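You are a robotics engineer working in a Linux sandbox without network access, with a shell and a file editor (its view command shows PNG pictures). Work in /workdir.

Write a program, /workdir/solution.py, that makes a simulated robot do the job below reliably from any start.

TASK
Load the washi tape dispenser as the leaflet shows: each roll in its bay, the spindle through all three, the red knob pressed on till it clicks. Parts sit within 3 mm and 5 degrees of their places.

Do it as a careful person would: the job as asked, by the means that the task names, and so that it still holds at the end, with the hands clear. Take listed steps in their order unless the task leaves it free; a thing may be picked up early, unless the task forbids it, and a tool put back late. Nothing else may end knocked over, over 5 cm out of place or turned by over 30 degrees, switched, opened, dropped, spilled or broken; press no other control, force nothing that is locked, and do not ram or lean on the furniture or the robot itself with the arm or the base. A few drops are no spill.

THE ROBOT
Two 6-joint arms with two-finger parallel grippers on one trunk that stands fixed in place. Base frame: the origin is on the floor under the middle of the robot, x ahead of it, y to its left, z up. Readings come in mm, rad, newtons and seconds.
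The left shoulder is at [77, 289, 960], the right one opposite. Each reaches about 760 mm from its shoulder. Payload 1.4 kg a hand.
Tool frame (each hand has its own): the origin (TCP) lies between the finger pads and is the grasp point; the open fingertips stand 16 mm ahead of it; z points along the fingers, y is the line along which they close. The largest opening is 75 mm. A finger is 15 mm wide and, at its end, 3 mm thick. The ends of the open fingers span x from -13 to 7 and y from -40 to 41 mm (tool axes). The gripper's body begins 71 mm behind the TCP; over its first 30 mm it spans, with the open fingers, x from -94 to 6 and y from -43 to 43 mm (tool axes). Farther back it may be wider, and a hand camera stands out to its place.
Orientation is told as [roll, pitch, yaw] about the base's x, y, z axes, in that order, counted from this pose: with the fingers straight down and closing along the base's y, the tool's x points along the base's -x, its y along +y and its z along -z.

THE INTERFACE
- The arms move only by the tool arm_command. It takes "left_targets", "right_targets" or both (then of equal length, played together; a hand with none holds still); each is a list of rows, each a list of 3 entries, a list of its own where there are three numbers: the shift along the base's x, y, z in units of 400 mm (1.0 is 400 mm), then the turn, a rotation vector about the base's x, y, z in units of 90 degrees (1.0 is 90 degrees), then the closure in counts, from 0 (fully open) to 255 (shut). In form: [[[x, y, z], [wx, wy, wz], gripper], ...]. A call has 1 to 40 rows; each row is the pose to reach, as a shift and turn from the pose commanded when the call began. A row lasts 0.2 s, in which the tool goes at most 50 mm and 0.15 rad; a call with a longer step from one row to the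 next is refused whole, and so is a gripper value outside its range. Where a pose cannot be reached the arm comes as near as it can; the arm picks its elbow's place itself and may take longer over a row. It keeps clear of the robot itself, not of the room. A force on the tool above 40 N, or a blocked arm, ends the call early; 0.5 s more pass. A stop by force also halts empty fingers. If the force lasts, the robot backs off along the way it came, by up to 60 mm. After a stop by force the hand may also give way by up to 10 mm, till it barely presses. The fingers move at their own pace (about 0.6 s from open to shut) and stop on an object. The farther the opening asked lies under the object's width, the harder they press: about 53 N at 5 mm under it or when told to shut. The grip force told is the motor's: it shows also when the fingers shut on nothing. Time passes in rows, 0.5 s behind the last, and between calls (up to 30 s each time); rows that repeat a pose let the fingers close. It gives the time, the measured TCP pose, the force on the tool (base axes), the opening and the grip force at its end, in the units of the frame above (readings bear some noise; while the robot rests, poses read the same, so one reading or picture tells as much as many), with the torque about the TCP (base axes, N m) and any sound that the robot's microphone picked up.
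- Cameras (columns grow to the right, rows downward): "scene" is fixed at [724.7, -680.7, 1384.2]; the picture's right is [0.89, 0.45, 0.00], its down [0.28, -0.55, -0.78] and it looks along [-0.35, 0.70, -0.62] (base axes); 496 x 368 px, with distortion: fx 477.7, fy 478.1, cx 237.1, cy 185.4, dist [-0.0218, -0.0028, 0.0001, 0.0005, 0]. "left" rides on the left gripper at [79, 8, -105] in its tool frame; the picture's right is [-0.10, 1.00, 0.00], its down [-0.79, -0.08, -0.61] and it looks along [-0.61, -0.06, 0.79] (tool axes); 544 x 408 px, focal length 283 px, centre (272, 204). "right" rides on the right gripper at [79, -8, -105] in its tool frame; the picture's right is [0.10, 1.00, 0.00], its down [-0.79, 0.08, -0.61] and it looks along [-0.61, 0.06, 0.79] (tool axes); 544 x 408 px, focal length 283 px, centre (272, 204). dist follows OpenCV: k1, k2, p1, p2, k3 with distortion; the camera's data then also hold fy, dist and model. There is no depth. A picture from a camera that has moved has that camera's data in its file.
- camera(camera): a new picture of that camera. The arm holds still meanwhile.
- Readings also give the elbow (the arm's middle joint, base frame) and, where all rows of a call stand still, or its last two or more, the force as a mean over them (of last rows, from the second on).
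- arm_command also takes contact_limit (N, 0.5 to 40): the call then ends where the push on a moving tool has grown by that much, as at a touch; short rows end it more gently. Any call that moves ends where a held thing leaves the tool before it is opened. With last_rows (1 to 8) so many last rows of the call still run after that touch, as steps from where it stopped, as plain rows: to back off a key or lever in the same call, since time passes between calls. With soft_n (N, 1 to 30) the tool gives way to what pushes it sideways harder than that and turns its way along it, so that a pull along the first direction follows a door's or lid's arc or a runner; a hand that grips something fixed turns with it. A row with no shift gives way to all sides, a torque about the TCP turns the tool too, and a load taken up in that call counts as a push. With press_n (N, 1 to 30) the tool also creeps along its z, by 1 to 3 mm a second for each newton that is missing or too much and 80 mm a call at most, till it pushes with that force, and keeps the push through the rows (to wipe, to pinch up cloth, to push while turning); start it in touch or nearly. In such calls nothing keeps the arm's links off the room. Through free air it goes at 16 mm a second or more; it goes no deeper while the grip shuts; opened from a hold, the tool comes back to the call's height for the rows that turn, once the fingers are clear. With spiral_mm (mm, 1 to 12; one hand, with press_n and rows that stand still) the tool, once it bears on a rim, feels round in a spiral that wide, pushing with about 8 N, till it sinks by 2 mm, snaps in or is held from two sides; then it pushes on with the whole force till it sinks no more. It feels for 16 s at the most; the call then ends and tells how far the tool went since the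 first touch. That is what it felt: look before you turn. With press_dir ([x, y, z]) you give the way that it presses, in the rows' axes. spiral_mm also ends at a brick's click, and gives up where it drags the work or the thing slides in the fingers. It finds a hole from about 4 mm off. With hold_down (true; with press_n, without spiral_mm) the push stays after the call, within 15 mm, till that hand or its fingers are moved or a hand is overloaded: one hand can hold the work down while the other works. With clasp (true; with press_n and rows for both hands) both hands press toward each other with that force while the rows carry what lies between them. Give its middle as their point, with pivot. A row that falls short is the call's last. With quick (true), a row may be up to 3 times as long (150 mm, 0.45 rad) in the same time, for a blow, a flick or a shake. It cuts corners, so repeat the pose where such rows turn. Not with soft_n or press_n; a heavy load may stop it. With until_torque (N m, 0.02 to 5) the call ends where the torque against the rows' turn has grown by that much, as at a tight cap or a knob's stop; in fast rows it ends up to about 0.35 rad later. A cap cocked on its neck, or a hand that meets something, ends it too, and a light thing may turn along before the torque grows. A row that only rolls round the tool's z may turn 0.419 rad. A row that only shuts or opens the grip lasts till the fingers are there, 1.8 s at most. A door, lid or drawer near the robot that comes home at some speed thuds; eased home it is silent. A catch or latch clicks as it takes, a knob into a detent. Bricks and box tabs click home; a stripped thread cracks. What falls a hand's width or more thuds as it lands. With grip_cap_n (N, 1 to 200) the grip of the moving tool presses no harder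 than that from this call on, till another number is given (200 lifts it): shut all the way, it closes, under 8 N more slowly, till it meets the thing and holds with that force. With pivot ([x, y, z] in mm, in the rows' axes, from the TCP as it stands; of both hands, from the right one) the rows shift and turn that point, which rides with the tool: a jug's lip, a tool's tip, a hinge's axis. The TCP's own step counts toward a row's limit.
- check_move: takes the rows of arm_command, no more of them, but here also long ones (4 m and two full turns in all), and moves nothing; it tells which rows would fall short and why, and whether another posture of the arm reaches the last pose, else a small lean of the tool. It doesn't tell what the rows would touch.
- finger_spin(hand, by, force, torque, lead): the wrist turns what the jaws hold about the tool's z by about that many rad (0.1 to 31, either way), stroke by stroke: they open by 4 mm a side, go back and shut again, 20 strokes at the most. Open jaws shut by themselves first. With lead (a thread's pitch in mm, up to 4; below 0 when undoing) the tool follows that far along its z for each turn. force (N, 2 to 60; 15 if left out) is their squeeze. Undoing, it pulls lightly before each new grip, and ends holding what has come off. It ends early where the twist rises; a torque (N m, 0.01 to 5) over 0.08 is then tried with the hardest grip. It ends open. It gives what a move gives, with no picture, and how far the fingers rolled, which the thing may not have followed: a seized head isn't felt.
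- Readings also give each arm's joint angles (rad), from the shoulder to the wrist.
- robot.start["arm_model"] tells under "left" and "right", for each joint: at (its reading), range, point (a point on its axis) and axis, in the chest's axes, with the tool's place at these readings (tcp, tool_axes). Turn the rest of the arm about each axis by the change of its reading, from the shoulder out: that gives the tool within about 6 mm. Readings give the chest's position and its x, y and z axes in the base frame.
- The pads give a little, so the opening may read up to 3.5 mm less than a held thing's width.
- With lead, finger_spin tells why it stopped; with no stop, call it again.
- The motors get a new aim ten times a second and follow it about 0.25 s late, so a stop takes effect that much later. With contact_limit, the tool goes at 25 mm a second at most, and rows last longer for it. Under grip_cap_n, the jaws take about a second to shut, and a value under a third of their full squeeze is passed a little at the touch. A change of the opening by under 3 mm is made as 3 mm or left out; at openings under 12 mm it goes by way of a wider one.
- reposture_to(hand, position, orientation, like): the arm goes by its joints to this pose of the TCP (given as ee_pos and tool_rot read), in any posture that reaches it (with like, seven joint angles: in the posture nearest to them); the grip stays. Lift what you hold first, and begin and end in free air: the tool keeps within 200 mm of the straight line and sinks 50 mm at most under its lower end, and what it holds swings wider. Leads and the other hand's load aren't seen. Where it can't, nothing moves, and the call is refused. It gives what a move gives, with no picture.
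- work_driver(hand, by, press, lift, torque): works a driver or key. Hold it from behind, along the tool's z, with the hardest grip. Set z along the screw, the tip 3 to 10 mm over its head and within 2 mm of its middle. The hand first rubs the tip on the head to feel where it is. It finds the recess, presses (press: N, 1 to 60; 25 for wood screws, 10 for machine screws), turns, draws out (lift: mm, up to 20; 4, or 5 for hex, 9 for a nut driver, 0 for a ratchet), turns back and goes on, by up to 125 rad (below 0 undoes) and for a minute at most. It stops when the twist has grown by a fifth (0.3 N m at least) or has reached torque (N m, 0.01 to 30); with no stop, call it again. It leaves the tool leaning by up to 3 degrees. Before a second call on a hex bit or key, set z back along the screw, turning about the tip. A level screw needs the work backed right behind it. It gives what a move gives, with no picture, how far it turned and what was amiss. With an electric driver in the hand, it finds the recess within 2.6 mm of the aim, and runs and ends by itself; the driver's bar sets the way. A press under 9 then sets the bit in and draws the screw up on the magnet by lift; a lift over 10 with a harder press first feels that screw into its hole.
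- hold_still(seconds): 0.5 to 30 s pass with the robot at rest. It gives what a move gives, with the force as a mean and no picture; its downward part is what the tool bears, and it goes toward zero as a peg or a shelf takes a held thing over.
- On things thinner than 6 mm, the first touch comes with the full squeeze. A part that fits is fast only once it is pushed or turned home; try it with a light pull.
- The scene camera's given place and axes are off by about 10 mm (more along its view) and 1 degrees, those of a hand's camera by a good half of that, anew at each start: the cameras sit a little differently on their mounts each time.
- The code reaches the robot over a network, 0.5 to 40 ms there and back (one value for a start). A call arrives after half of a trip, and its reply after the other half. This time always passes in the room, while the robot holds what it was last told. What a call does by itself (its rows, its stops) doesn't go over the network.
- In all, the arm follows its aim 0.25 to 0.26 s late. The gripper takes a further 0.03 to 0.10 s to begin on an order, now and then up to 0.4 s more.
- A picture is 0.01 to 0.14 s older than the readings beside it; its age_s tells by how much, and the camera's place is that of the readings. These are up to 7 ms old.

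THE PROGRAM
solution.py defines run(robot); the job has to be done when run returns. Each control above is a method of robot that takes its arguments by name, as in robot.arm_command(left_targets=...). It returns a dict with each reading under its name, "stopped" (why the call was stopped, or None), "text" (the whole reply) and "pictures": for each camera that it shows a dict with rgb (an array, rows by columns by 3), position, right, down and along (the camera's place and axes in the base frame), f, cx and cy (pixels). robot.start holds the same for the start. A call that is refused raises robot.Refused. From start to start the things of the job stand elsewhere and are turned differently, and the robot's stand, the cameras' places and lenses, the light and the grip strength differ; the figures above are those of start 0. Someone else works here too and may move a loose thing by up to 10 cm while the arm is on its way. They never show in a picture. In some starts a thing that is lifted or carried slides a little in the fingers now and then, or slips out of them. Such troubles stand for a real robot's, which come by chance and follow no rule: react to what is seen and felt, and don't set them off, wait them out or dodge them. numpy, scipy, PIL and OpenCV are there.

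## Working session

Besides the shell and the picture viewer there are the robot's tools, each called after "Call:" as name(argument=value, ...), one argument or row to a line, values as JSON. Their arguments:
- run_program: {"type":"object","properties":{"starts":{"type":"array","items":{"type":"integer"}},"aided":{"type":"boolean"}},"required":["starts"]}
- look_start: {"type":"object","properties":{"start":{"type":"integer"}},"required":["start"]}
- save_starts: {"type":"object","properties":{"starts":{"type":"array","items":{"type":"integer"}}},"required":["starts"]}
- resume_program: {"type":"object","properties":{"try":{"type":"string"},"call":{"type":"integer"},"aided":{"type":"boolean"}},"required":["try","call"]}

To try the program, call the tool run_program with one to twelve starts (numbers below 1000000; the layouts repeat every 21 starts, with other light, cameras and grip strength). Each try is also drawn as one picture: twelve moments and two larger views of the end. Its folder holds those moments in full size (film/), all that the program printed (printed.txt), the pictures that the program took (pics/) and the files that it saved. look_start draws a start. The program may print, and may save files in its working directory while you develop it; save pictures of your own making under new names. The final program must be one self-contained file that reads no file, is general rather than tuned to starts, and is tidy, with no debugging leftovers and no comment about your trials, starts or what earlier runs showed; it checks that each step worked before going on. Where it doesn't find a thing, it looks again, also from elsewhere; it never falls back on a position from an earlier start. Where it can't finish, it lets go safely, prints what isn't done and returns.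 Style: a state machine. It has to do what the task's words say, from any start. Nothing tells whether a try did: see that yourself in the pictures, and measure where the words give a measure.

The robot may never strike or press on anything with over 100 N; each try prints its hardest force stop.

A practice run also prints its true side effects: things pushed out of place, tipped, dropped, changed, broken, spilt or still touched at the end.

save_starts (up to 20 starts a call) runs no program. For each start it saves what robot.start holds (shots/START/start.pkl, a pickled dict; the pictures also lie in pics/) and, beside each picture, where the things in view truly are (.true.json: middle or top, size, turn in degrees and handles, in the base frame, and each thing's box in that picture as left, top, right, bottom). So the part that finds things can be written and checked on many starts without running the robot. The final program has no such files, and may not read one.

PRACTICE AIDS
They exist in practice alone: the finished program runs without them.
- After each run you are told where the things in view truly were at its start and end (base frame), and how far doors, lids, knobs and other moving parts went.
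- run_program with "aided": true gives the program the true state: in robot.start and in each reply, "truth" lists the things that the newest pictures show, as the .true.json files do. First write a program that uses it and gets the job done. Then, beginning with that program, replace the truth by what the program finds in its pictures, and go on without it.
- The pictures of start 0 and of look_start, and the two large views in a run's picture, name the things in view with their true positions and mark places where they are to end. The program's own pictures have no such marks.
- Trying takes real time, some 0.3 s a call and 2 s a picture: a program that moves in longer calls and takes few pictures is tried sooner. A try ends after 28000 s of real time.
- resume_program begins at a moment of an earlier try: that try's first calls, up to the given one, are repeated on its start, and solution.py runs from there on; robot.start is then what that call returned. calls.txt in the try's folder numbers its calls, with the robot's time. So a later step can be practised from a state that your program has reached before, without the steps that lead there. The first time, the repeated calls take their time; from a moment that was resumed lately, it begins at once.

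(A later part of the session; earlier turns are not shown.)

```bash
cd /workdir && cat src/g_plan.py
```

```text
# ---------------------------------------------------------------- planning

HALF_TURN = pose(about(2, np.pi))
LENGTHS = {"knob": KNOB_LENGTH, "spindle": HEAD_LENGTH, **{name: ROLLS[name][0] for name in ROLLS}}
WIDTHS = {"stand": OUTER - INNER, "knob": 2 * KNOB_RADIUS, "spindle": 2 * HEAD_RADIUS,
          **dict.fromkeys(ROLLS, 2 * ROLL_RADIUS)}          # between the pads
OPENING = 15.0                              # more than that, as the fingers come and go
HOVER = shift(0, 0, 45)
TRAVEL = SHAFT_LENGTH + PIN_LENGTH + 8      # of the spindle, from before the stand to its place
FAIR, GOOD = 0.6, 1.2                       # ease of a pose; see Planner.ease


def seats(name):
    """Where a part belongs, in the stand's frame."""
    if name == "spindle":
        return [shift(OUTER + HEAD_LENGTH / 2, *AXIS) @ HALF_TURN]
    if name == "knob":
        return [shift(OUTER - SHAFT_LENGTH - KNOB_LENGTH / 2, *AXIS)]
    return [shift(ROLLS[name][1], *AXIS) @ turn for turn in (np.eye(4), HALF_TURN)]


def grip(name, azimuth, tilt):
    """The tool's pose in a part's frame: the pads lie on its diameter and stay behind its leading face."""
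    R, middle = hand_turn(azimuth * DEG, tilt * DEG), np.array([0, 0, 8.0])
    pad = (np.array([[-6, 0, 15], [7, 0, 16], [7, 0, -8], [-25, 0, -8]]) - middle) @ R.T
    lead = pad[:2 if name in ROLLS else 4, 0].max()
    return pose(R, [LENGTHS[name] / 2 - (1.5 if name == "spindle" else 3) - lead, 0, 0] - R @ middle)


def loading_grips(name):
    """The grips by which a part can be put into the stand."""
    ways = {"spindle": [(180, -12), (180, 0), (180, -25), (0, 42), (0, 52)], "knob": [(0, 58), (0, 63), (0, 42)]}
    return [grip(name, *way) for way in ways.get(name, [(0, 58), (0, 63), (0, 45), (0, 30)])]


def shifting_grips(name):
    """The grips by which a thing can be moved about on the table."""
    if name == "stand":
        return [shift(k * (INNER + OUTER) / 2, 5, 50) @ pose(hand_turn(side * np.pi / 2, tilt * DEG)) @ shift(0, 0, -6)
                for k in (-1, 1) for side in (-1, 1) for tilt in (0, 15, 30, 45)]
    grips = [grip(name, 0, tilt) for tilt in (90, 105, 120, 128, 135, 75, 60)]
    return grips + [HALF_TURN @ G for G in grips if name == "knob"]


def spins(name, step=10, most=180):
    """Turns of a part about its axis, which change nothing."""
    return pose(about(0, [0.0] if name == "stand" else np.arange(-most, most + (most < 180), step) * DEG))


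def hand_spheres(width):
    """Centres, radii and the clearance wanted of spheres that stand for the hand."""
    rows, half = [], width / 2
    table = np.array([[*front, *back, thick] for front, back, thick in FINGER])
    for level in (0, 0.3, 0.65, 1, 1.6, 2.2, 2.7, 3.2):
        fx, fz, bx, bz, thick = (np.interp(level, range(len(table)), column) for column in table.T)
        rows += [(fx + t * (bx - fx), k * (half + y), fz + t * (bz - fz), 0, 2 + level)
                 for t in np.linspace(0, 1, 2 + int(level + 0.7)) for k in (-1, 1) for y in (0, thick)]
    rows += [(x, y, -67, 6, 7) for x in (1, -29, -59, -89) for y in np.linspace(-half - 29, half + 29, 6)]
    rows += [(x, y, -86, 15, 8) for x in (-8, -44, -80) for y in (-29, 0, 29)]
    rows += [(-44, 0, z, 35, 10) for z in (-120, -150)] + [(79, 0, -105, 18, 7), (55, 0, -120, 12, 7), (25, 0, -125, 12, 7)]
    return np.array(rows, float)


@dataclass
class Move:
    """A way to take a thing and bring it somewhere."""
    ease: float
    arm: Arm
    thing: Thing
    grip: np.ndarray                        # the tool in the thing's frame
    spin: np.ndarray                        # the turn of that frame, which changes nothing, as it is taken
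    end: np.ndarray                         # that frame as it is let go: in the stand, or on the table


def easiest(moves):
    return max(moves, key=lambda move: move.ease, default=None)


class Space(Scene):
    """Judges poses of the arms, and finds routes and viewpoints."""

    def __init__(self, arms):
        super().__init__(arms)
        self.rest = None                    # pose of the spindle's rest
        self.rest_solid = Solid().block((-36, 36), (-17, 17), (0, REST_HEIGHT + 1), 0)

    def held(self, arm):
        return next((t for t in self.known() if t.parent is arm), None)

    def spheres(self, arm, q, width, load=None):
        """Centres of the spheres of an arm at these joint angles, their radii and the clearance wanted."""
        rows = hand_spheres(width)
        if load is not None:
            edges = load.solid.edges[:, :3]
            points = apply(load.origin, edges[::len(edges) // 90 + 1])
            rows = np.vstack([rows, np.c_[points, np.tile([0, 6], (len(points), 1))]])
        elbow, end, wrist, M = arm.links(q + arm.error[:6])
        limb = [wrist, end] + [end + (elbow - end) * t for t in (0.25, 0.5, 0.75, 1)]
        centres = np.concatenate([apply(M, rows[:, :3]), np.stack(limb, -2)], -2)
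        return apply(arm.frames(arm.error)[0], centres), np.r_[rows[:, 3], [42] * 6], np.r_[rows[:, 4], [12] * 6]

    def distance(self, points, poses):
        """From the points to the room and to the things, which `poses` may leave out or put elsewhere."""
        height = points[..., 2] - self.table
        out = np.minimum(height, np.maximum(points[..., 0] - 125, points[..., 2] - 1000))
        if self.leaflet:
            out = np.minimum(out, self.before_leaflet(points) - 10)
            out = np.minimum(out, np.maximum(look_up(self.open, points) - 6, height - 62))
        bodies = [(t.solid, poses[t] if t in poses else self.pose(t), 0 if t is self.stand else 1.5) for t in self.known()]
        for solid, M, margin in bodies + [(self.rest_solid, self.rest, 1)]:
            if M is not None:
                low = height < M[2, 3] - self.table + 140
                out[low] = np.minimum(out[low], solid.distance(apply(inv(M), points[low])) - margin)
        return out

    def ease_at(self, arm, q, width, poses, load=None, beside=None):
        """How well an arm keeps from its limits and from obstacles: 0 is touching, 1 is the
        clearance wanted, and more than 2 isn't told. `beside` holds postures of the other arm."""
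        ease = (arm.room(q) / 0.12).clip(max=2)
        chosen = ease > 0
        if chosen.any():
            centres, radii, wanted = self.spheres(arm, q[chosen], width, load)
            free = (self.distance(centres, poses) - radii) / wanted
            free[:, wanted < 3] += 0.4
            if beside is not None:
                other = next(a for a in self.arms if a is not arm)
                theirs, sizes, _ = self.spheres(other, np.array(beside), other.width)
                theirs, sizes = theirs[:, sizes > 0].reshape(-1, 3), np.tile(sizes[sizes > 0], len(beside))
                some = (radii > 0) | (np.arange(len(radii)) % 5 == 0)
                apart = np.array([(cdist(c, theirs) - sizes).min(1) for c in centres[:, some]])
                free[:, some] = np.minimum(free[:, some], (apart - radii[some] - 10) / 15)
            ease[chosen] = np.minimum(ease[chosen], free.min(1))
        return ease

    def ease(self, arm, tools, width, poses, also=(HOVER,)):
        """The same for tool poses, each together with the poses that these shifts of it give."""
        q = arm.joints(tools.reshape(-1, 4, 4))
        reach = np.min([arm.room(arm.joints(M @ tools.reshape(-1, 4, 4))) for M in (np.eye(4), *also)], 0)
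        ease = reach / 0.12
        chosen = ease > 0
        ease[chosen] = np.minimum(ease[chosen], self.ease_at(arm, q[chosen], width, poses))
        return (ease + 0.15 * reach.clip(0, 0.7)).reshape(tools.shape[:-2])

    def parked(self, arm):
        """Out of the other arm's way, with the table in view."""
        return arm.joints(pose(hand_turn(-arm.side * 45 * DEG, 15 * DEG), (290, arm.side * 300, 1000)))

    def route(self, arm, goal, width):
        """Joint angles that lead to the goal well clear of everything, and the least ease on the way."""
        load, other = self.held(arm), next(a for a in self.arms if a is not arm)
        nodes = [self.parked(arm), arm.joints(pose(hand_turn(-arm.side * 25 * DEG, 10 * DEG), (360, arm.side * 90, 900)))]
        for q in (arm.q, goal, (arm.q + goal) / 2):
            M = arm.tool(q)
            home = unit([*(arm.base - M[:3, 3])[:2], 0])
            steps = [30 * UP, 70 * UP, 130 * UP, 30 * UP + 60 * home, 90 * UP + 110 * home, 15 * UP - 60 * M[:3, 2]]
            nodes += list(arm.joints(pose(p=steps) @ M))
        nodes = np.array([arm.q, goal] + [q for q in nodes if arm.room(q) > 0.03])
        poses = {t: None for t in self.known() if load and load in (t, t.parent)}

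        def leg(a, b):
            length = np.linalg.norm((b - a) * [500, 400, 350, 200, 180, 100]) + 1
            q = np.linspace(a, b, int(length / 18) + 3)
            ease = self.ease_at(arm, q, width, poses, load, [other.q])
            toll = 1 + 10 * (1.8 - ease).clip(min=0) ** 2 + 300 * (ease < 0.3)
            if load:
                toll += 2 * (look_up(self.inland, arm.tool(q)[:, :3, 3]) < 25)
            return length * toll.mean() + 15, ease.min(), toll.max()
        _, least, toll = leg(arm.q, goal)
        if toll < 1.5:
            return [goal], least
        legs = np.zeros((len(nodes), len(nodes), 3))
        for i, j in zip(*np.triu_indices(len(nodes), 1)):
            legs[i, j] = legs[j, i] = leg(nodes[i], nodes[j])
        before, way = dijkstra(legs[..., 0], indices=1, return_predecessors=True)[1], [0]
        while way[-1] != 1:
            way.append(before[way[-1]])
        return nodes[way[1:]], legs[way[:-1], way[1:], 1].min()

    def viewpoint(self, arm, target, toward, weights, beside=None, things=()):
        """Joint angles for a look at the origin of the frame `target`, as nearly from the direction `toward`
        as the weights of its axes ask, with these things in sight while the other arm works `beside`."""
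        other = next(a for a in self.arms if a is not arm)
        beside = [other.q] if beside is None else beside
        turns = np.array([hand_turn(*np.array([az, tilt, roll]) * DEG) for az in range(-135, 136, 15)
                          for tilt in range(-20, 61, 10) for roll in (-45, -22, 0, 22, 45)])
        tools = np.concatenate([pose(turns, target[:3, 3] - turns[..., 2] * far) for far in (65, 100, 150, 220)])
        q = arm.joints(tools)
        eyes = (tools @ arm.mount)[:, :3, 3]
        rays = apply(inv(target), eyes)
        far = np.linalg.norm(rays, axis=1)
        score = -((rays / far[:, None] - unit(toward)) ** 2) @ weights - far / 250 - 0.12 * np.abs(q - arm.q).max(1)
        order = [i for i in np.argsort(-score) if arm.room(q[i]) > 0.12][:1500]
        ease = self.ease_at(arm, q[order], 75, {}, None, [other.q, *beside])
        score[order] += 0.6 * ease.clip(max=1.8)
        order = sorted(np.array(order)[ease > 1.1], key=lambda i: -score[i])[:60]
        hand, covers = hand_solid(other.width), inv(other.tool(beside[-1]))
        points = [apply(M, t.solid.edges[::len(t.solid.edges) // 60 + 1, :3]) for t, M in things]
        for i in order:
            for p in points:
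                score[i] -= 1.5 * hand.hides(apply(covers, eyes[i:i + 1])[0], apply(covers, p), 2).mean()
        return q[max(order, key=lambda i: score[i])] if order else self.parked(arm)


class Planner(Space):
    """Chooses grips, and places for the stand and for parts that lie badly. Where a method
    takes `poses`, it reckons with things at these poses, or away where they are None."""

    def taking(self, arm, thing, G, M, poses):
        """Best ease of holding a thing at M by this grip, and the spin of the thing's frame for it."""
        turns = spins(thing.name)
        if thing.name in ROLLS:
            turns = np.concatenate([turns, HALF_TURN @ turns])
        ease = self.ease(arm, M[..., None, :, :] @ (turns @ G), WIDTHS[thing.name] + OPENING, {**poses, thing: None})
        return ease.max(-1), turns[ease.argmax(-1)]

    def loading(self, arm, thing, G, stand, poses):
        """Best ease of loading a part by this grip, and the part's pose in the stand's frame for it."""
        name = thing.name
        ends = np.concatenate([seat @ spins(name, *((6, 6) if name in ROLLS else (10, 60))) for seat in seats(name)])
        width, poses = WIDTHS[name] + 8, {**poses, thing: None, self.stand: None}
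        if name in ROLLS:
            stages = [shift(0, 0, 3) @ ends]
        else:
            stages = [ends @ shift(-back, 0, 0) for back in ((0, TRAVEL / 2, TRAVEL) if name == "spindle" else (0, 30))]
        tools = stand[..., None, :, :] @ (np.array(stages) @ G)[:, None]
        ease = self.ease(arm, tools, width, poses).min(0)
        rows = hand_spheres(width)
        own = (self.stand.solid.distance(apply(stages[0] @ G, rows[:, :3])) - rows[:, 3]) / rows[:, 4]
        spin = np.arccos(np.abs(ends[:, 2, 2]).clip(max=1))
        ease = np.minimum(ease, 1.2 + 1.5 * own.min(1)) - (1.5 if name in ROLLS else 0.2) * spin
        return ease.max(-1).reshape(stand.shape[:-2]), ends[ease.argmax(-1)].reshape(stand.shape)

    def hands_for(self, thing):
        return {"spindle": self.arms[1:], "knob": self.arms[:1]}.get(thing.name, self.arms)

    def where(self, thing, poses):
        return poses[thing] if thing in poses else self.pose(thing)

    def loose(self):
        """The parts that are still to be loaded, in their order."""
        return [t for t in self.known() if t is not self.stand and t.parent is None]

    def direct(self, thing, poses):
        """The easiest way to take a part as it lies and load it."""
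        moves = []
        for arm in self.hands_for(thing):
            for rank, G in enumerate(loading_grips(thing.name)):
                ease, spin = self.taking(arm, thing, G, self.where(thing, poses), poses)
                then, end = self.loading(arm, thing, G, self.where(self.stand, poses), poses) if ease > -1 else (-1, None)
                moves.append(Move(min(ease, then) + 0.1 * max(ease, then) - 0.08 * rank, arm, thing, G, spin, end))
        return easiest(moves)

    def backing(self):
        """The easiest grip on the head of the loaded spindle."""
        spindle, right = self.things["spindle"], self.arms[1]
        ways = [(G, *self.taking(right, spindle, G, self.pose(spindle), {})) for G in loading_grips("spindle")]
        return easiest(Move(ease, right, spindle, G, spin, None) for G, ease, spin in ways)

    def prospect(self, poses):
        """Zero if all parts can be loaded one after the other with ease, else less."""
        poses, total = dict(poses), 0
        for part in (t for t in self.loose() if self.where(t, poses) is not None):
            ease = self.direct(part, poses).ease
            total -= (0.3 * np.clip(GOOD + 0.3 - ease, 0, 1.5) + (ease < FAIR)) * (3 if part.name == "spindle" else 1)
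            poses[part] = None
        return total

    def free_places(self, thing, M, poses):
        """Places on the table for a thing that is turned like one of the poses M, with the room round each."""
        spots = GRID[::5, ::5].reshape(-1, 2)
        spots = spots[(look_up(self.inland, spots) > (52 if thing is self.stand else 42)) & (look_up(self.open, spots) > 40)]
        places = (pose(p=np.c_[spots, np.full(len(spots), self.table)])[:, None] @ M).reshape(-1, 4, 4)
        room = self.room_round(thing, places, poses)
        return places[room > 9], room[room > 9]

    def room_round(self, thing, places, poses):
        if thing is self.stand:
            points = apply(places, [(x, y, 0) for x in range(-66, 67, 33) for y in range(-48, 49, 24)])
        else:
            points = places[:, None, :3, 3] + np.c_[circle(WIDTHS[thing.name] / 2, 10), np.zeros(10)]
        points[..., 2] = self.table + 13
        return np.minimum(self.distance(points, {**poses, thing: None}), look_up(self.inland, points) + 5).min(1)

    def stand_goal(self):
        """The best place to work at, the parts that lie there, and what it is worth."""
        left, right = self.arms
        spindle, knob, now = self.things["spindle"], self.things["knob"], self.pose(self.stand)
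        away, gone = {t: None for t in self.loose() if t is not spindle}, {t: None for t in self.loose()}
        places, _ = self.free_places(self.stand, pose(about(2, np.arange(-110, -29, 10) * DEG)), away)
        grips = loading_grips("spindle")
        if spindle in gone:
            eases = [self.taking(right, spindle, G, self.pose(spindle), {**gone, self.stand: None})[0] for G in grips]
            grips = [G for G, ease in zip(grips, eases) if ease >= min(FAIR, max(eases))]
        work = np.minimum(np.max([self.loading(right, spindle, G, places, gone)[0] for G in grips], 0),
                          self.loading(left, knob, loading_grips("knob")[0], places, gone)[0]).clip(max=1.7)
        carry = np.max([np.minimum(self.taking(arm, self.stand, G, now, gone)[0],
                                   self.taking(arm, self.stand, G, places, gone)[0])
                        for arm in self.arms for G in shifting_grips("stand")], 0)
        lying = np.array([self.room_round(self.stand, places, {**gone, t: self.pose(t)}) < 9 for t in away])
        lying = lying.reshape(len(away), len(places)).T
        worth = (2 * work + 0.6 * carry.clip(0, GOOD) - lying.sum(1)
                 - np.linalg.norm(places[:, :2, 3] - now[:2, 3], axis=1) / 500)
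        goals = []
        for i in np.argsort(-worth)[:40]:
            blockers = [t for t, there in zip(away, lying[i]) if there]
            poses = {self.stand: places[i], **dict.fromkeys(blockers)}
            goals.append((worth[i] + self.prospect(poses), places[i], blockers))
        return max(goals, key=lambda goal: goal[0])

    def stand_move(self, goal):
        """Bring the stand to the goal, or to a place from which other grips can do so."""
        places, _ = self.free_places(self.stand, pose(about(2, np.arange(0, 360, 15) * DEG)), {})
        places = np.concatenate([[self.pose(self.stand), goal], places])
        ways = [(arm, G) for arm in self.arms for G in shifting_grips("stand")]
        ease = np.array([self.taking(arm, self.stand, G, places, {})[0] for arm, G in ways]).clip(max=1.7)
        detour = sum(np.linalg.norm((places - M)[:, :2, [0, 3]] * [60, 1], axis=(1, 2)) for M in places[:2]) / 600
        worth = np.where(np.arange(len(places)) == 1, 9.0, -9.0)
        for _ in range(2):
            onward = np.minimum(ease, worth).max(1, keepdims=True)
            worth = np.maximum(worth, np.minimum(ease, onward).max(0) - 0.4 - detour)
        worth[0] = -9
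        total = np.minimum(np.minimum(ease[:, :1], ease), worth) - 0.002 * np.arange(len(ways))[:, None] % 0.008
        k, i = np.unravel_index(total.argmax(), total.shape)
        return Move(min(ease[k, 0], ease[k, i]), ways[k][0], self.stand, ways[k][1], np.eye(4), places[i])

    def shifts_of(self, part, poses):
        """The most promising ways to lay a part down elsewhere, each with its prospect."""
        flat = resting_poses(part.name)[0][0]
        places, _ = self.free_places(part, flat[None], {})
        places = places[self.room_round(part, places, poses) > 9]
        moves = [None] * len(places)
        for arm in self.arms:
            for G in shifting_grips(part.name):
                ease, spin = self.taking(arm, part, G, self.pose(part), {})
                if ease > 0:
                    for i, (then, turn) in enumerate(zip(*self.taking(arm, part, G, places, {}))):
                        move = Move(min(ease, then, 1.7), arm, part, G, spin, places[i] @ turn)
                        moves[i] = easiest([m for m in (moves[i], move) if m])
        if not any(moves):
            return []
        G = loading_grips(part.name)[0]
        again = np.max([self.taking(arm, part, G, places, poses)[0] for arm in self.hands_for(part)], 0)
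        worth = (np.array([m.ease for m in moves]) + again.clip(0, 1.7) + look_up(self.inland, places[:, :3, 3]).clip(max=70) / 100
                 - np.linalg.norm(places[:, :2, 3] - self.pose(part)[:2, 3], axis=1) / 600)
        out = []
        for i in np.argsort(-worth):
            if len(out) < 12 and all(gap(places[i], m.end)[0] > 35 for _, m in out):
                out.append((worth[i] / 3 - (moves[i].ease < FAIR) + self.prospect({**poses, part: places[i]}), moves[i]))
        return out
```

```bash
cd /workdir && cat src/h_work.py src/i_job.py
```

```text
# ---------------------------------------------------------------- skills

FAST, SLOW, GENTLE = 130.0, 45.0, 14.0      # mm/s
STAND_WEIGHT, STAND_MIDDLE = 4.0, (0, 0, 15)


class Changed(Exception):
    """Things aren't as the plan took them to be."""


class Worker(Body):
    """Looks, takes things and puts them down."""

    def __init__(self, robot):
        super().__init__(robot)
        self.world = Planner(self.arms)
        self.stand = self.world.stand
        self.views = []                     # the newest pictures

    def picture(self, arm):
        return View(self.robot.camera(camera=arm.hand)["pictures"][arm.hand], arm, self.arms)

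    def look(self, arms, things):
        """Refine the poses of the things from new pictures; tells the best score of each that was in sight."""
        for arm in self.arms:
            self.world.age(arm, arm.q)
        self.views, scores = [self.picture(arm) for arm in arms], {}
        #D before=snap(self)
        for view in self.views:
            for thing in things:
                score = self.world.track(view, thing)
                #D note_track(self,view,thing,score)
                if score is not None:
                    scores[thing] = max(score, scores.get(thing, 0))
        #D note_look(self,before,things)
        return scores

    def confirm(self, arms, *things):
        scores = self.look(arms, things)
        for thing in things:
            if scores.get(thing, 0) < Scene.SEEN:
                raise Changed(f"the {thing.name} isn't where it was expected")

    def go(self, arm, goal, width=None):
        """Travel to these joint angles, while the fingers open to this width."""
        if np.abs(goal - arm.q).max() > 0.02:
            path, least = self.world.route(arm, goal, max(arm.width, width or 0))
            #D say('go',arm.hand,len(path),round(least,1))
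            if least < -1:
                raise Changed("no free way")
            arm.closure = arm.closure if width is None else closure_for(width)
            self.follow({arm: path}, FAST)
        elif width is not None:
            self.set_fingers(arm, width)

    def miss(self, arm, M):
        distance, angle = gap(arm.tool(), M)
        return np.hypot(distance, 50 * angle)

    def glide(self, arm, M, speed=SLOW, within=1.0, free=True):
        """Go straight to a pose, and make up for what the joints fall short by."""
        for attempt in range(4):
            path = arm.joints(line(arm.tool(), M, 5))
            if arm.room(path).min() < -0.3:
                raise Changed("out of reach")
            self.follow({arm: path}, GENTLE if attempt else speed, free=free)
            #D say('  glide',arm.hand,attempt,'miss %.1f'%self.miss(arm,M),M[:3,3]-arm.tool()[:3,3])
            if not 0 < within < self.miss(arm, M):
                return

    def rise(self, arm, height=45):
        self.glide(arm, shift(0, 0, height) @ arm.tool(), within=0)

    def take(self, move):
        """Grip a thing and lift it."""
        arm, thing, world = move.arm, move.thing, self.world

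        def tool():
            return world.pose(thing) @ move.spin @ move.grip
        self.go(self.other(arm), world.parked(self.other(arm)), 75)
        self.go(arm, arm.joints(HOVER @ tool()), WIDTHS[thing.name] + OPENING)
        self.watch(arm, thing)
        self.glide(arm, shift(0, 0, 24) @ tool(), within=2)
        self.confirm([arm], thing)
        self.glide(arm, tool(), within=1.5)
        self.confirm([arm], thing)
        if self.miss(arm, tool()) > 1.5:
            self.glide(arm, tool(), GENTLE)
        self.clasp(move)
        if thing is self.stand:
            arm.push_point = apply(thing.origin, [STAND_MIDDLE])[0]
            self.follow({arm: [arm.q]}, GENTLE, {arm: STAND_WEIGHT * UP}, rows=4, free=False)
        self.rise(arm)
        self.check_hold(arm)
        self.confirm([arm], thing)

    def watch(self, arm, thing):
        scores = self.look([arm, self.other(arm)], self.world.known())
        if scores.get(thing, 0) < Scene.SEEN or scores.get(self.stand, 1) < Scene.SEEN:
            raise Changed("something has been moved")

    def clasp(self, move):
        """Shut the fingers on a thing, which they centre between them."""
        arm, thing, world = move.arm, move.thing, self.world
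        place = inv(arm.tool()) @ world.pose(thing) @ move.spin
        self.set_fingers(arm, 0)
        #D say('clasp',thing.name,arm.width,untwist(place@move.grip)*[1,1,1,57,57,57])
        off = untwist(place @ move.grip) * [1, 0, 1, 0, 1, 0]
        world.put(thing, arm.tool() @ twist(off) @ inv(move.grip), (1, 0.4, 1), (DEG, 2 * DEG, DEG), arm)
        self.check_hold(arm)

    def check_hold(self, arm):
        thing = self.world.held(arm)
        if not -6 < arm.width - WIDTHS[thing.name] < 3:
            raise Changed(f"the {thing.name} isn't held well")

    def holding(self, move, M):
        """The tool's pose that brings what it holds to M."""
        place = move.thing.origin
        return M @ inv(place if move.thing is self.stand else spun(place, inv(move.grip)[:3, 1]))

    def let_go(self, arm, thing):
        if arm.push.any():
            self.follow({arm: [arm.q]}, GENTLE, {arm: np.zeros(3)}, rows=4, free=False)
        self.set_fingers(arm, WIDTHS[thing.name] + OPENING - 3)

    def shift_thing(self, move):
        """Take a thing and set it down elsewhere on the table."""
        arm, thing, world = move.arm, move.thing, self.world
        height = move.end[2, 3] - world.table
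        self.take(move)

        def tool(above):
            return self.holding(move, pose(move.end[:3, :3], [*move.end[:2, 3], world.table + height + above]))
        self.go(arm, arm.joints(tool(40)))
        self.check_hold(arm)
        self.watch(arm, thing)
        self.glide(arm, tool(10), within=1.5)
        self.confirm([arm], thing)
        self.glide(arm, tool(-1), GENTLE, 0, free=False)
        self.let_go(arm, thing)
        there = world.pose(thing)[:2, 3]
        world.lay(thing, pose(move.end[:3, :3], [*there, world.table + height]), 3, 3 * DEG)
        self.rise(arm)
        self.confirm([arm], thing)

    def in_stand(self, thing):
        return inv(self.world.pose(self.stand)) @ self.world.pose(thing)

    def bring(self, move, place, within, arms, speed=SLOW, looks=4):
        """Bring the held part to a place in the stand's frame, by sight. `within` gives what may be
        left along the stand's axes in mm, and of the angle."""
        arm, thing, world = move.arm, move.thing, self.world
        for _ in range(looks):
            self.glide(arm, self.holding(move, world.pose(self.stand) @ place), speed, min(within[:3]))
            self.check_hold(arm)
            self.confirm(arms, self.stand, thing)
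            now = self.in_stand(thing)
            off = np.r_[now[:3, 3] - place[:3, 3], np.linalg.norm(np.cross(now[:3, 0], place[:3, 0]))]
            #D say('bring',thing.name,place[:3,3],'off',off*[1,1,1,57],'in hand',untwist(spun(thing.origin,inv(move.grip)[:3,1])@move.grip)*[1,1,1,57,57,57])
            if (np.abs(off) < within).all():
                return True
        return False

    def observe(self, move, places, middle, toward, weights):
        """Have the other hand's camera watch while the part goes through these places in the stand's frame."""
        world, other = self.world, self.other(move.arm)
        stand = world.pose(self.stand)
        beside = [move.arm.joints(self.holding(move, stand @ place)) for place in places]
        things = [(move.thing, stand @ places[-1]), (self.stand, stand)]
        self.go(other, world.viewpoint(other, stand @ shift(*middle), toward, weights, beside, things), 75)

    def load_roll(self, move):
        arm, roll, world = move.arm, move.thing, self.world
        bay = ROLLS[roll.name][1]
        inward = -np.sign(bay) * (abs(bay) > 10)
        high, near, low, last = (shift(inward * x, 0, z) @ move.end for x, z in ((4, 55), (3, 30), (1, 16), (0.5, 2)))
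        self.take(move)
        self.go(arm, arm.joints(self.holding(move, world.pose(self.stand) @ high)))
        self.check_hold(arm)
        self.observe(move, [high, last], (bay, AXIS[0], 55), (0.2 * move.end[0, 0], -0.5, 1), (8, 0.3, 0.3))
        self.watch(arm, roll)
        self.bring(move, near, (1.5, 2, 3, 2 * DEG), self.arms)
        self.bring(move, low, (0.7, 1.5, 2, 1.2 * DEG), self.arms)
        self.glide(arm, self.holding(move, world.pose(self.stand) @ last), GENTLE, 0, free=False)
        self.confirm(self.arms, self.stand, roll)
        #D say('before release',self.in_stand(roll)[:3,3]-move.end[:3,3])
        self.let_go(arm, roll)
        world.put(roll, world.pose(self.stand) @ move.end, (1, 1, 1), (0, DEG, DEG), self.stand)
        self.rise(arm)
        self.confirm(self.arms, self.stand, roll)
        #D say('seated',roll.name,roll.origin[:3,3]-move.end[:3,3],roll.origin[:3,0]*57)

    def load_spindle(self, move):
        arm, spindle, world = move.arm, move.thing, self.world

        def short(by):
            return move.end @ shift(-by, 0, 0)
        length = SHAFT_LENGTH + PIN_LENGTH
        self.take(move)
        self.go(arm, arm.joints(self.holding(move, world.pose(self.stand) @ shift(0, 0, 35) @ short(TRAVEL))))
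        self.check_hold(arm)
        self.observe(move, [short(0), short(TRAVEL)], (70, *AXIS), (-0.2, -1, 0.6), (3, 1, 3))
        self.watch(arm, spindle)
        self.bring(move, short(TRAVEL), (2, 2, 2, 1.5 * DEG), self.arms)
        self.bring(move, short(length + 3), (1.5, 1, 1, 1 * DEG), self.arms)
        for by in (length - 25, 55, 28, 8, -1):
            self.glide(arm, self.holding(move, world.pose(self.stand) @ short(by)), GENTLE, 0, free=False)
            self.confirm(self.arms, self.stand, spindle)
            #D say('insert',by,self.in_stand(spindle)[:3,3]-short(by)[:3,3],self.in_stand(spindle)[:3,0]*57,arm.force)
        self.let_go(arm, spindle)
        world.put(spindle, world.pose(self.stand) @ move.end, (2, 0.4, 0.4), (0, 0.3 * DEG, 0.3 * DEG), self.stand)
        self.rise(arm)
        self.confirm(self.arms, self.stand, spindle)
        #D say('seated spindle',spindle.origin[:3,3]-move.end[:3,3],spindle.origin[:3,0]*57)

    def fit_knob(self, move):
        left, right, knob, world = self.left, self.right, move.thing, self.world
        spindle = world.things["spindle"]

        def short(by):
            return move.end @ shift(-PIN_LENGTH - by, 0, 0)
        self.take(move)
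        self.go(left, left.joints(self.holding(move, world.pose(self.stand) @ shift(0, 0, 25) @ short(15))))
        self.check_hold(left)
        self.observe(move, [short(0)], (-65, *AXIS), (0, -1, 1), (5, 0.5, 0.5))
        self.watch(left, knob)
        self.bring(move, short(8), (2, 1, 1, 1.5 * DEG), self.arms)
        #D checkpoint(self,'knob before pin')
        backing = world.backing()
        self.go(right, right.joints(HOVER @ world.pose(spindle) @ backing.spin @ backing.grip), WIDTHS["spindle"] + OPENING)
        self.confirm([right], spindle)
        self.glide(right, world.pose(spindle) @ backing.spin @ backing.grip)
        self.set_fingers(right, 0)
        self.confirm([right], spindle)
        self.bring(move, short(2), (1.5, 0.6, 0.6, 1.2 * DEG), [left])
        #D checkpoint(self,'both hold')


# ---------------------------------------------------------------- the job

class Job(Worker):
    """The state machine: each state is a method that returns the next one."""

    def survey(self):
        world, views = self.world, []
        for tilt, x, y, z in ((0, 300, 130, 1010), (24, 350, 140, 1030), (46, 340, 150, 1050)):
            self.follow({a: [a.joints(pose(hand_turn(-a.side * 8 * DEG, tilt * DEG), (x, a.side * y, z)))]
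                         for a in self.arms}, FAST)
            views += [self.picture(arm) for arm in self.arms]
        for arm in self.arms:
            locate_camera(arm, [v for v in views if v.arm is arm])
        world.set_white(views)
        world.find(self.stand, views)
        world.find_leaflet(views)
        world.map_table(views)
        for thing in world.things.values():
            if thing.origin is None:
                world.find(thing, views)
        world.map_table(views)
        self.overview = views
        self.note_rest()
        return self.choose

    def note_rest(self):
        world = self.world
        M = world.pose(world.things["spindle"])
        world.rest = pose(about(2, heading(M)), [*apply(M, [[50.5, 0, 0]])[0, :2], world.table])

    def search(self):
        world, views = self.world, []
        for arm in self.arms:
            self.set_fingers(arm, 75)
            self.rise(arm)
            self.go(arm, world.parked(arm))
        for tilt, x, y, z in ((0, 300, 130, 1010), (24, 350, 140, 1030)):
            self.follow({a: [a.joints(pose(hand_turn(-a.side * 8 * DEG, tilt * DEG), (x, a.side * y, z)))]
                         for a in self.arms}, FAST)
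            views += [self.picture(arm) for arm in self.arms]
        for thing in world.things.values():
            if thing.parent is not self.stand:
                scores = [world.track(v, thing) or 0 for v in views] if thing.origin is not None and thing.parent is None else [0]
                #D say('search',thing.name,np.array(scores)*10)
                if max(scores) < 0.5:
                    thing.origin = None
                    world.find(thing, views)
        return self.choose

    def choose(self):
        world = self.world
        #D report(self)
        loose = world.loose()
        if not loose:
            return None
        if len(loose) == 5 and not self.settled:
            worth, goal, blockers = world.stand_goal()
            #D say('goal',goal[:2,3],heading(goal)/DEG,worth,[b.name for b in blockers])
            if blockers:
                self.move = max(world.shifts_of(blockers[0], {self.stand: goal, **dict.fromkeys(blockers[1:])}), key=lambda o: o[0])[1]
                return self.shift
            if world.prospect({}) < world.prospect({self.stand: goal}) - 0.4:
                self.move = world.stand_move(goal)
                return self.shift
            self.settled = True
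        self.move = world.direct(loose[0], {})
        if self.move.ease < FAIR:
            self.move = max((o for t in loose if t.name != "spindle" for o in world.shifts_of(t, {})), key=lambda o: o[0])[1]
            return self.shift
        return self.load

    def shift(self):
        self.shift_thing(self.move)
        return self.choose

    def load(self):
        name = self.move.thing.name
        if name == "knob":
            return self.fit_knob(self.move)
        (self.load_roll if name in ROLLS else self.load_spindle)(self.move)
        return self.choose

    def run(self):
        state, troubles, self.settled = self.survey, 0, False
        for _ in range(24):
            if state is None or troubles > 2:
                break
            #D say('== STATE',state.__name__,*([self.move.thing.name,self.move.arm.hand,round(self.move.ease,1)] if state.__name__ in('shift','load') else []))
            #D checkpoint(self,state.__name__)
            try:
                state = state()
            except (Changed, Stopped) as trouble:
                print(trouble)
                state, troubles = self.search, troubles + 1


def run(robot):
    Job(robot).run()
```

```bash
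cd /workdir && for f in dbg keep rec lib see cal cal1 cal2 p3 k; do echo "#### $f"; cat dev/$f.py; done; ls runs
```

```text
#### dbg


LOG=[];STATE={'calls':0,'pics':0,'out':None,'truth':{},'hook':None}
np.set_printoptions(precision=1,suppress=True,linewidth=200)
def say(*a):
    if STATE['out'] is None: STATE['out']=open('log.txt','w')
    print('%3d'%STATE['calls'],*a,file=STATE['out'],flush=True)
def note_track(job,view,thing,score):
    if STATE['hook']: STATE['hook'](job,view,thing,score)
    if score is not None: say('    pic',STATE['pics'],view.arm.hand[0],thing.name,'%.2f'%score,'LOW' if score<.5 else '')
def report(job):
    w=job.world
    say('world',' '.join('%s(%d,%d,%d|%d)'%(t.name[:3],*w.pose(t)[:3,3],heading(w.pose(t))/DEG) for t in w.known()),'table %.1f'%w.table)
def checkpoint(job,tag=''):
    import sys;sys.path.insert(0,'/workdir/dev');import keep
    if STATE.get('keep'): keep.dump(job,'state_%03d.pkl'%STATE['calls'],globals());say('CHECKPOINT',tag)
def restore(robot,run,call):
    import sys;sys.path.insert(0,'/workdir/dev');import keep
    job=keep.load('/workdir/runs/%s/state_%03d.pkl'%(run,call),globals());job.robot=robot;STATE['calls']=call
    return job
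def snap(job):
    w=job.world
    return dict(x=w.x.copy(),P=w.P.copy(),things={n:(getattr(t.parent,'hand',getattr(t.parent,'name',None)),t.origin) for n,t in w.things.items()},
      arms={a.hand:dict(q=a.q,width=a.width,mount=a.mount,white=getattr(a,'white',None),last=w.last_q[a]) for a in job.arms})
def note_look(job,before,things):
    import pickle
    r=dict(call=STATE['calls'],pic=STATE['pics'],hands=[v.arm.hand for v in job.views],things=[t.name for t in things],before=before,after=snap(job))
    with open(STATE.get('dir','.')+'/looks.pkl','ab') as f: pickle.dump(r,f)
#### keep
import pickle
NS={}
def new(name): return object.__new__(NS[name])
def dump(job,path,ns):
    class P(pickle.Pickler):
        def reducer_override(s,o):
            c=type(o)
            if not isinstance(o,type) and ns.get(c.__name__) is c and c.__name__ not in('Rotation','ConvexHull'):
                d=dict(o.__dict__)
                if c.__name__=='View': d['cache']={}
                if 'robot' in d: d['robot']=None;d['views']=[]
                if 'hands' in d: d['hands']={}
                return new,(c.__name__,),d
            return NotImplemented
    with open(path,'wb') as f: P(f).dump(job)
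def load(path,ns):
    NS.update(ns);return pickle.load(open(path,'rb'))
#### rec


class _Rec:
    def __init__(s,robot):
        import pickle
        s._r=robot;s.start=robot.start;s.Refused=robot.Refused;s._f=open('rec.pkl','wb');s._p=pickle;s._put('start',{},robot.start)
    def _put(s,n,k,r):
        if n=='camera': r={**r,'pictures':{c:{a:b for a,b in p.items() if a!='rgb'} for c,p in r['pictures'].items()}}
        s._p.dump((n,k,r),s._f);s._f.flush()
    def __getattr__(s,n):
        def call(**k):
            STATE['calls']+=1;STATE['pics']+=n=='camera'
            try: r=getattr(s._r,n)(**k)
            except s.Refused as e: s._put(n,k,('refused',str(e)));raise
            extra=[l for l in r['text'].split('\n') if not l.startswith(('t:','left','right','chest'))] if n!='camera' else []
            if extra: say('TEXT',extra)
            s._put(n,k,r);return r
        return call
_run=run
def run(robot):
    import pickle,time
    t0=time.process_time()
    try: _run(_Rec(robot))
    finally: pickle.dump(LOG,open('follow.pkl','wb'));say('end cpu %.0f pics %d'%(time.process_time()-t0,STATE['pics']))
#### lib
import os,glob,sys,time,pickle
for _f in sorted(glob.glob('/workdir/src/*.py')): exec(compile(open(_f).read().replace('#D ','' if os.environ.get('D') else '#'),_f,'exec'))
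from show import rec,pics,grid,zoom,log
np.set_printoptions(precision=1,suppress=True,linewidth=200)
SURV=[f'007_start{i}' for i in range(12)]+[f'008_start{i}' for i in range(33,42)]
def dots(im,uv,col=(0,255,0),k=1,r=10):
    for p in uv: cv2.circle(im,tuple((((p+.5)*k-.5)*16).astype(int).tolist()),r,col,-1,cv2.LINE_AA,4)
NAMES={'dispenser stand':'stand','teal washi roll':'teal','pink washi roll':'pink','yellow washi roll':'yellow','spindle':'spindle','red end knob':'knob','dispenser leaflet':'leaflet','spindle rest':'rest'}
def truth(replies):
    d={}
    for r in replies:
        if not isinstance(r,dict): continue
        t=r.get('truth') or []
        if isinstance(t,dict): t=t.get('things',[])
        for x in t:
            n=NAMES.get(x['name'])
            if n:
                M=pose(about(2,x['yaw']*DEG),x['centre'])
                d[n]=M@shift(0,0,-32) if n=='stand' else M@shift(65-HEAD_LENGTH/2,0,0)@pose(about(2,np.pi)) if n=='spindle' else M if n in('leaflet','rest') else pose(FLAT[:3,:3],[*x['centre'][:2],740+x['size'][2]/2])
    return d
def overlay(v,items,k=1,others=()):
    im=cv2.resize(v.image.astype(np.uint8),None,fx=k,fy=k,interpolation=cv2.INTER_CUBIC)
    for j,(s,M) in enumerate(items):
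        p,uv,n,l=v.outline(s,M,[*others,*[(a,b,0) for i,(a,b) in enumerate(items) if i!=j]]);dots(im,uv,[(0,255,0),(255,0,255),(0,0,255),(0,0,255),(0,0,255),(0,255,255)][j%6],k,6 if k==1 else 10)
    return im
def load_survey(run):
    R=rec(run);st=R[0][2];arms={h:Arm(st,h) for h in HANDS};V=[]
    for n,k,r in R[1:]:
        if n=='camera': V.append(View(r['pictures'][k['camera']],arms[k['camera']],arms.values()))
        else:
            for a in arms.values(): a.read(r)
    return arms,V,truth([r for n,k,r in R])

def worlds():
    K={**pickle.load(open('/workdir/dev/v5_0.pkl','rb')),**pickle.load(open('/workdir/dev/v5_1.pkl','rb'))};out={}
    for run in SURV:
        E,V,tr=K[run];T=E.things
        for n in T:
            if T[n].origin is None: E.lay(T[n],tr[n],3,.1)
        sp=E.pose(T['spindle']);E.rest=pose(about(2,heading(sp)),[*apply(sp,[[50.5,0,0]])[0,:2],E.table])
        out[int(run[9:])%21]=E
    return out
exec(open('/workdir/dev/dbg.py').read());STATE['out']=sys.stdout
class End(Exception): pass
class Replay:
    class Refused(Exception): pass
    def __init__(s,run,upto=9999):
        from PIL import Image
        s.R=rec(run);s.start=s.R[0][2];s.i=0;s.upto=upto;s.files=[f for f in sorted(glob.glob(f'/workdir/runs/{run}/pics/*.png'),key=lambda f:int(os.path.basename(f).split('_')[0])) if '/000_' not in f];s.k=0;s.Image=Image
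    def __getattr__(s,n):
        def call(**k):
            s.i+=1;STATE['calls']=s.i
            if s.i>=min(len(s.R),s.upto+1): raise End()
            m,kk,r=s.R[s.i]
            if m!=n or (n=='camera' and k!=kk): print('DIVERGED at',s.i,n,m);raise End()
            if n=='camera':
                r['pictures'][k['camera']]['rgb']=np.array(s.Image.open(s.files[s.k]).convert('RGB'));s.k+=1;STATE['pics']=s.k
            return r
        return call
def replay(run,upto=9999,show=(),k=1,quiet=True,crop=None,cols=3):
    """replays with the run's own solution.py; overlays at these call numbers"""
    src=open(f'/workdir/runs/{run}/solution.py').read();g={'__name__':'sol'};exec(compile(src,run,'exec'),g)
    R=Replay(run,upto);job=g['Job'](R);ims=[];g['STATE']['out']=open(os.devnull,'w') if quiet else sys.stdout;g['STATE'].update(keep=0,dir='/tmp')
    g['print']=lambda *a,**k: None if quiet or k.get('file') not in (None,sys.stdout) else print(*a,**k)
    old=job.look
    def look(*a,**kw):
        g['STATE']['calls']=R.i;out=old(*a,**kw)
        if R.i in show:
            for v in job.views:
                w=job.world;im=overlay(v,[(t.solid,inv(v.camera())@w.pose(t)) for t in w.known()],k,w.covers(v)[:2])
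                cv2.putText(im,f'{R.i} {v.arm.hand}',(4,16),0,.55,(0,255,255),2);ims.append(im)
        return out
    job.look=look
    try: job.run()
    except End: pass
    if ims: grid(ims,cols)
    return job,g
def raw(run,calls,cols=3,k=1):
    R=rec(run);P=Replay(run);idx=[i for i,x in enumerate(R) if x[0]=='camera'];ims=[]
    for c in calls:
        im=cv2.resize(np.array(P.Image.open(P.files[idx.index(c)]).convert('RGB')),None,fx=k,fy=k,interpolation=cv2.INTER_CUBIC);cv2.putText(im,f'{c} {R[c][1]["camera"]}',(4,16),0,.55,(0,255,255),2);ims.append(im)
    grid(ims,cols)

def stream(path):
    with open(path,'rb') as f:
        while True:
            try: yield pickle.load(f)
            except EOFError: return
class Looks:
    def __init__(s,run):
        if '_' not in run or 'start' not in run: run=os.path.basename(glob.glob(f'/workdir/runs/{run.split("_")[0]}_start{run.split("_")[1] if "_" in run else "*"}')[0])
        s.run=run;s.P=Replay(run);s.L=list(stream(f'/workdir/runs/{run}/looks.pkl'));s.cams=[(k['camera'],r['pictures'][k['camera']]) for n,k,r in s.P.R if n=='camera']
        s.arms=[Arm(s.P.start,h) for h in HANDS];s.w=Planner(s.arms);s.by={l['call']:l for l in s.L}
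    def set(s,S):
        w=s.w;w.x,w.P=S['x'].copy(),S['P'].copy();ref={None:None,'stand':w.stand,**{a.hand:a for a in s.arms}}
        for a in s.arms:
            d=S['arms'][a.hand];a.q,a.width,a.mount,a.white=d['q'],d['width'],d['mount'],d['white'];w.last_q[a]=d['last'];a.error=w.x[w.slots[a]]
        for n,(p,o) in S['things'].items(): w.things[n].parent,w.things[n].origin=ref[p],o
    def view(s,i):
        h,p=s.cams[i];return View({**p,'rgb':np.array(s.P.Image.open(s.P.files[i]).convert('RGB'))},s.arms[HANDS.index(h)],s.arms)
    def load(s,l,when='before'):
        l=s.by[l] if isinstance(l,int) else l;s.set(l[when]);n=len(l['hands']);return [s.view(i) for i in range(l['pic']-n,l['pic'])]
    def ims(s,calls,k=1,when='after',hands='lr'):
        out=[]
        for c in calls:
            for v in s.load(c,when):
                if v.arm.hand[0] in hands: out.append(draw(s.w,v,k,f'{s.run} {c} {v.arm.hand}'))
        return out
def draw(w,v,k=1,text=''):
    im=overlay(v,[(t.solid,inv(v.camera())@w.pose(t)) for t in w.known()],k,w.covers(v)[:2]);cv2.putText(im,text,(4,16),0,.5,(0,255,255),2);return im
#### see
from lib import *
# see.py RUN calls [k] [cols] [hands]
a=sys.argv;L=Looks(a[1]);grid(L.ims(eval(a[2]+','),float(a[3]) if len(a)>3 else 1,hands=a[5] if len(a)>5 else 'lr'),int(a[4]) if len(a)>4 else 3)
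#### cal
def run(robot):
    job=Job(robot);job.survey();w=job.world;checkpoint(job);rng=np.random.default_rng(1)
    for arm in job.arms:
        job.go(job.other(arm),w.parked(job.other(arm)))
        S=w.pose(w.stand);c=apply(S,[[0,0,30]])[0]
        turns=np.array([hand_turn(*np.array([az,t,r])*DEG) for az in range(-120,121,20) for t in range(-30,61,15) for r in(-40,0,40)])
        tools=np.concatenate([pose(turns,c-turns[...,2]*far+rng.normal(0,25,(len(turns),3))) for far in(110,150,220)])
        q=arm.joints(tools);ok=(w.ease_at(arm,q,75,{},None,[job.other(arm).q])>1.9)&(tools[:,2,3]>w.table+115);q=q[ok]
        pick=[0]
        while len(pick)<18: pick.append(cdist(q*[2,2,1.5,1,1,.7],q[pick]*[2,2,1.5,1,1,.7]).min(1).argmax())
        q=list(q[pick])
        while q:
            i=np.argmin([np.abs(x-arm.q).max() for x in q]);job.go(arm,q.pop(i));job.picture(arm)
#### cal1
from lib import *
import keep
for run in sys.argv[1:]:
    job=keep.load(f'/workdir/runs/{run}/state_009.pkl',globals());w=job.world;P=Replay(run);k=0;out=[];S=None;lastq={};way={}
    for i,(n,kk,r) in enumerate(P.R):
        t=truth([r]).get('stand')
        if t is not None and (S is None or gap(S,t)[0]>3): print(run,'stand',i,t[:3,3],r.get('left_ee_pos'),r.get('right_ee_pos'));S=t
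        if n=='arm_command':
            for a in job.arms:
                q0=a.q;a.read(r);way[a.hand]=np.where(np.abs(a.q-q0)>.003,np.sign(a.q-q0),way.get(a.hand,np.zeros(6)))
        if n!='camera': continue
        h=kk['camera'];arm=job.arms[HANDS.index(h)]
        v=View({**r['pictures'][h],'rgb':np.array(P.Image.open(P.files[k]).convert('RGB'))},arm,job.arms);k+=1
        ex=inv(v.camera())@S;oth=w.covers(v,w.stand)[:2];sp=np.diag(np.r_[20,20,20,.06,.06,.06]**2);res=[]
        for d in(-24,-16,-8,0,8,16,24):
            M=pose(p=unit(ex[:3,3])*d)@ex;res.append(v.slide(w.stand,M,oth,55))
        res.sort(key=lambda x:-x[0]);s,fit=max((w.match(v,w.stand,M,M,sp,oth,(4,3,2,1.3,.8,.8,.8)) for _,M in res[:4]),key=lambda x:x[0])
        if fit is None: continue
        out.append(dict(hand=h,q=v.q,S=S,M=fit[0],H=fit[1],score=s,way=way[h].copy(),call=i))
    pickle.dump((out,[a.mount for a in job.arms]),open(f'cal_{run}.pkl','wb'));print(np.array([o['score'] for o in out])*10)
#### cal2
from lib import *
from scipy.optimize import least_squares
np.set_printoptions(precision=2)
def grav(arm,q):
    def U(q):
        e,end,wr,M=arm.links(q);hand=apply(M,[[-40,0,-95]])[0]
        return 9.81e-3*(1.47*(e[2]+arm.base[2])/2+.98*(e[2]+end[2])/2+.47*(end[2]+wr[2])/2+.4*wr[2]+.9*hand[2])
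    return np.array([(U(q+1e-4*np.eye(6)[j])-U(q))/1e-4 for j in range(6)])
TERMS=dict(mount=6,sag=6,back=6,ecc=12,gain=6,link=6,sgn=6,tip=6,wide=3,big=6)
def fit(arm,obs,terms,show=False):
    n=12+sum(TERMS[t] for t in terms);G=[grav(arm,o['q']) for o in obs];up,fo,ne,sh,be,of=arm.upper,arm.fore,arm.neck,arm.shoulder,arm.bend,arm.offset.copy()
    sd=np.r_[[.03]*6,[4]*3,[.015]*3,*[x for t in terms for x in dict(mount=[3]*3+[.02]*3,sag=[.02]*6,back=[.01]*6,ecc=[.03]*12,gain=[.03]*6,link=[4]*6,sgn=[.01]*6,tip=[15]*3+[.05]*3,wide=[20]*3,big=[15]*6)[t]]]
    def res(x,raw=False):
        p={};k=12
        for t in terms: p[t]=x[k:k+TERMS[t]];k+=TERMS[t]
        l=p.get('link',p.get('big',np.zeros(6)));arm.upper,arm.fore,arm.neck,arm.shoulder=up+l[0],fo+l[1],ne+l[2],sh+l[3];out=[]
        for o,g in zip(obs,G):
            q=o['q'];d=x[:6].copy()
            if 'sag' in p: d-=p['sag']*g
            if 'sgn' in p: d-=p['sgn']*np.tanh(g/.2)
            if 'back' in p: d-=p['back']*o['way']
            if 'ecc' in p: d+=p['ecc'][:6]*np.sin(q)+p['ecc'][6:]*np.cos(q)
            if 'gain' in p: d+=p['gain']*(q-[.3,.8,1.2,.8,1.57,0])
            C=arm.tool(q,np.r_[d,x[6:9]+p.get('wide',0),x[9:12],p.get('tip',np.zeros(6))])@arm.mount@twist(p.get('mount',np.zeros(6)))
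            e=untwist(inv(o['M'])@inv(C)@o['S']);cov=np.linalg.inv(o['H']+np.eye(6)*1e-3)+np.diag([.3]*3+[.002]*3)**2
            out.append(e if raw else np.linalg.solve(np.linalg.cholesky(cov),e))
        return np.array(out) if raw else np.r_[np.ravel(out),x/sd]
    s=least_squares(res,np.zeros(n),loss='soft_l1',x_scale=sd);e=res(s.x,True);arm.upper,arm.fore,arm.neck,arm.shoulder=up,fo,ne,sh
    txt='%5.0f(%.1f,%.2f)'%(s.cost,np.sqrt((e[:,:3]**2).sum(1).mean()),57*np.sqrt((e[:,3:]**2).sum(1).mean()))
    return txt,s.x,e
if __name__=='__main__':
  sets=eval(sys.argv[1]);print(sets)
  for run in['011_start18','011_start9','011_start4','011_start12']:
    out,mounts=pickle.load(open(f'cal_{run}.pkl','rb'));st=rec(run)[0][2]
    for h,m in zip(HANDS,mounts):
        arm=Arm(st,h);arm.mount=m;obs=[o for o in out if o['hand']==h and o['score']>.55];R=[fit(arm,obs,t) for t in sets]
        print(run,h[0],*[r[0] for r in R],flush=True)
        if len(sys.argv)>2:
            x=R[-1][1];print('    ',x[:6]*57,x[6:9],x[9:12]*57,'|',*[(t,x[12+sum(TERMS[u] for u in sets[-1][:i]):][:TERMS[t]]*(np.r_[1,1,1,57,57,57] if t in('mount','tip') else 1 if t in('link','wide','big') else 1e3)) for i,t in enumerate(sets[-1])])
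#### p3
from lib import *
W=worlds()
def f(M): return '(%d,%d,%d)'%(M[0,3],M[1,3],heading(M)/DEG)
for k in range(int(sys.argv[1]),21,2):
    E=W[k];T=E.things;t0=time.time();s=f'{k}: {f(E.pose(E.stand))} p={E.prospect({}):.1f}'
    for step in range(5):
        if E.prospect({})>-0.3: break
        w,goal,bl=E.stand_goal();s+=f'\n    goal {f(goal)} w={w:.1f} p={E.prospect({E.stand:goal,**dict.fromkeys(bl)}):.1f} {[b.name for b in bl]}'
        if gap(goal,E.pose(E.stand))[0]<1 and gap(goal,E.pose(E.stand))[1]<.1: break
        if bl:
            o=E.shifts_of(bl[0],{E.stand:goal,**dict.fromkeys(bl[1:])})
            if not o: s+=' NO SHIFT';break
            w,m=max(o,key=lambda x:x[0]);E.lay(m.thing,m.end,1,.1)
        else:
            m=E.stand_move(goal);E.lay(m.thing,m.end,1,.1)
        s+=f' -> {m.thing.name} by {m.arm.hand} e={m.ease:.1f} to {f(m.end)} tilt {np.arccos(abs((m.end@m.grip)[2,2]))/DEG:.0f}'
        if m.thing is E.stand and gap(goal,m.end)[0]<1 and gap(goal,m.end)[1]<.1: break
    poses={};s+='\n     '
    for p in E.loose(): m=E.direct(p,poses);poses[p]=None;s+=f' {p.name} {m.arm.hand[0]} {m.ease:.1f}'
    print(s,'  %.0fs'%(time.time()-t0))
#### k
STATE['keep']=1
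003_start0
004_start0
005_start1
005_start18
005_start4
006_start16
007_start0
007_start1
007_start10
007_start11
007_start2
007_start3
007_start4
007_start5
007_start6
007_start7
007_start8
007_start9
008_start33
008_start34
008_start35
008_start36
008_start37
008_start38
008_start39
008_start40
008_start41
009_start18
010_start18
011_start12
011_start18
011_start4
011_start9
```

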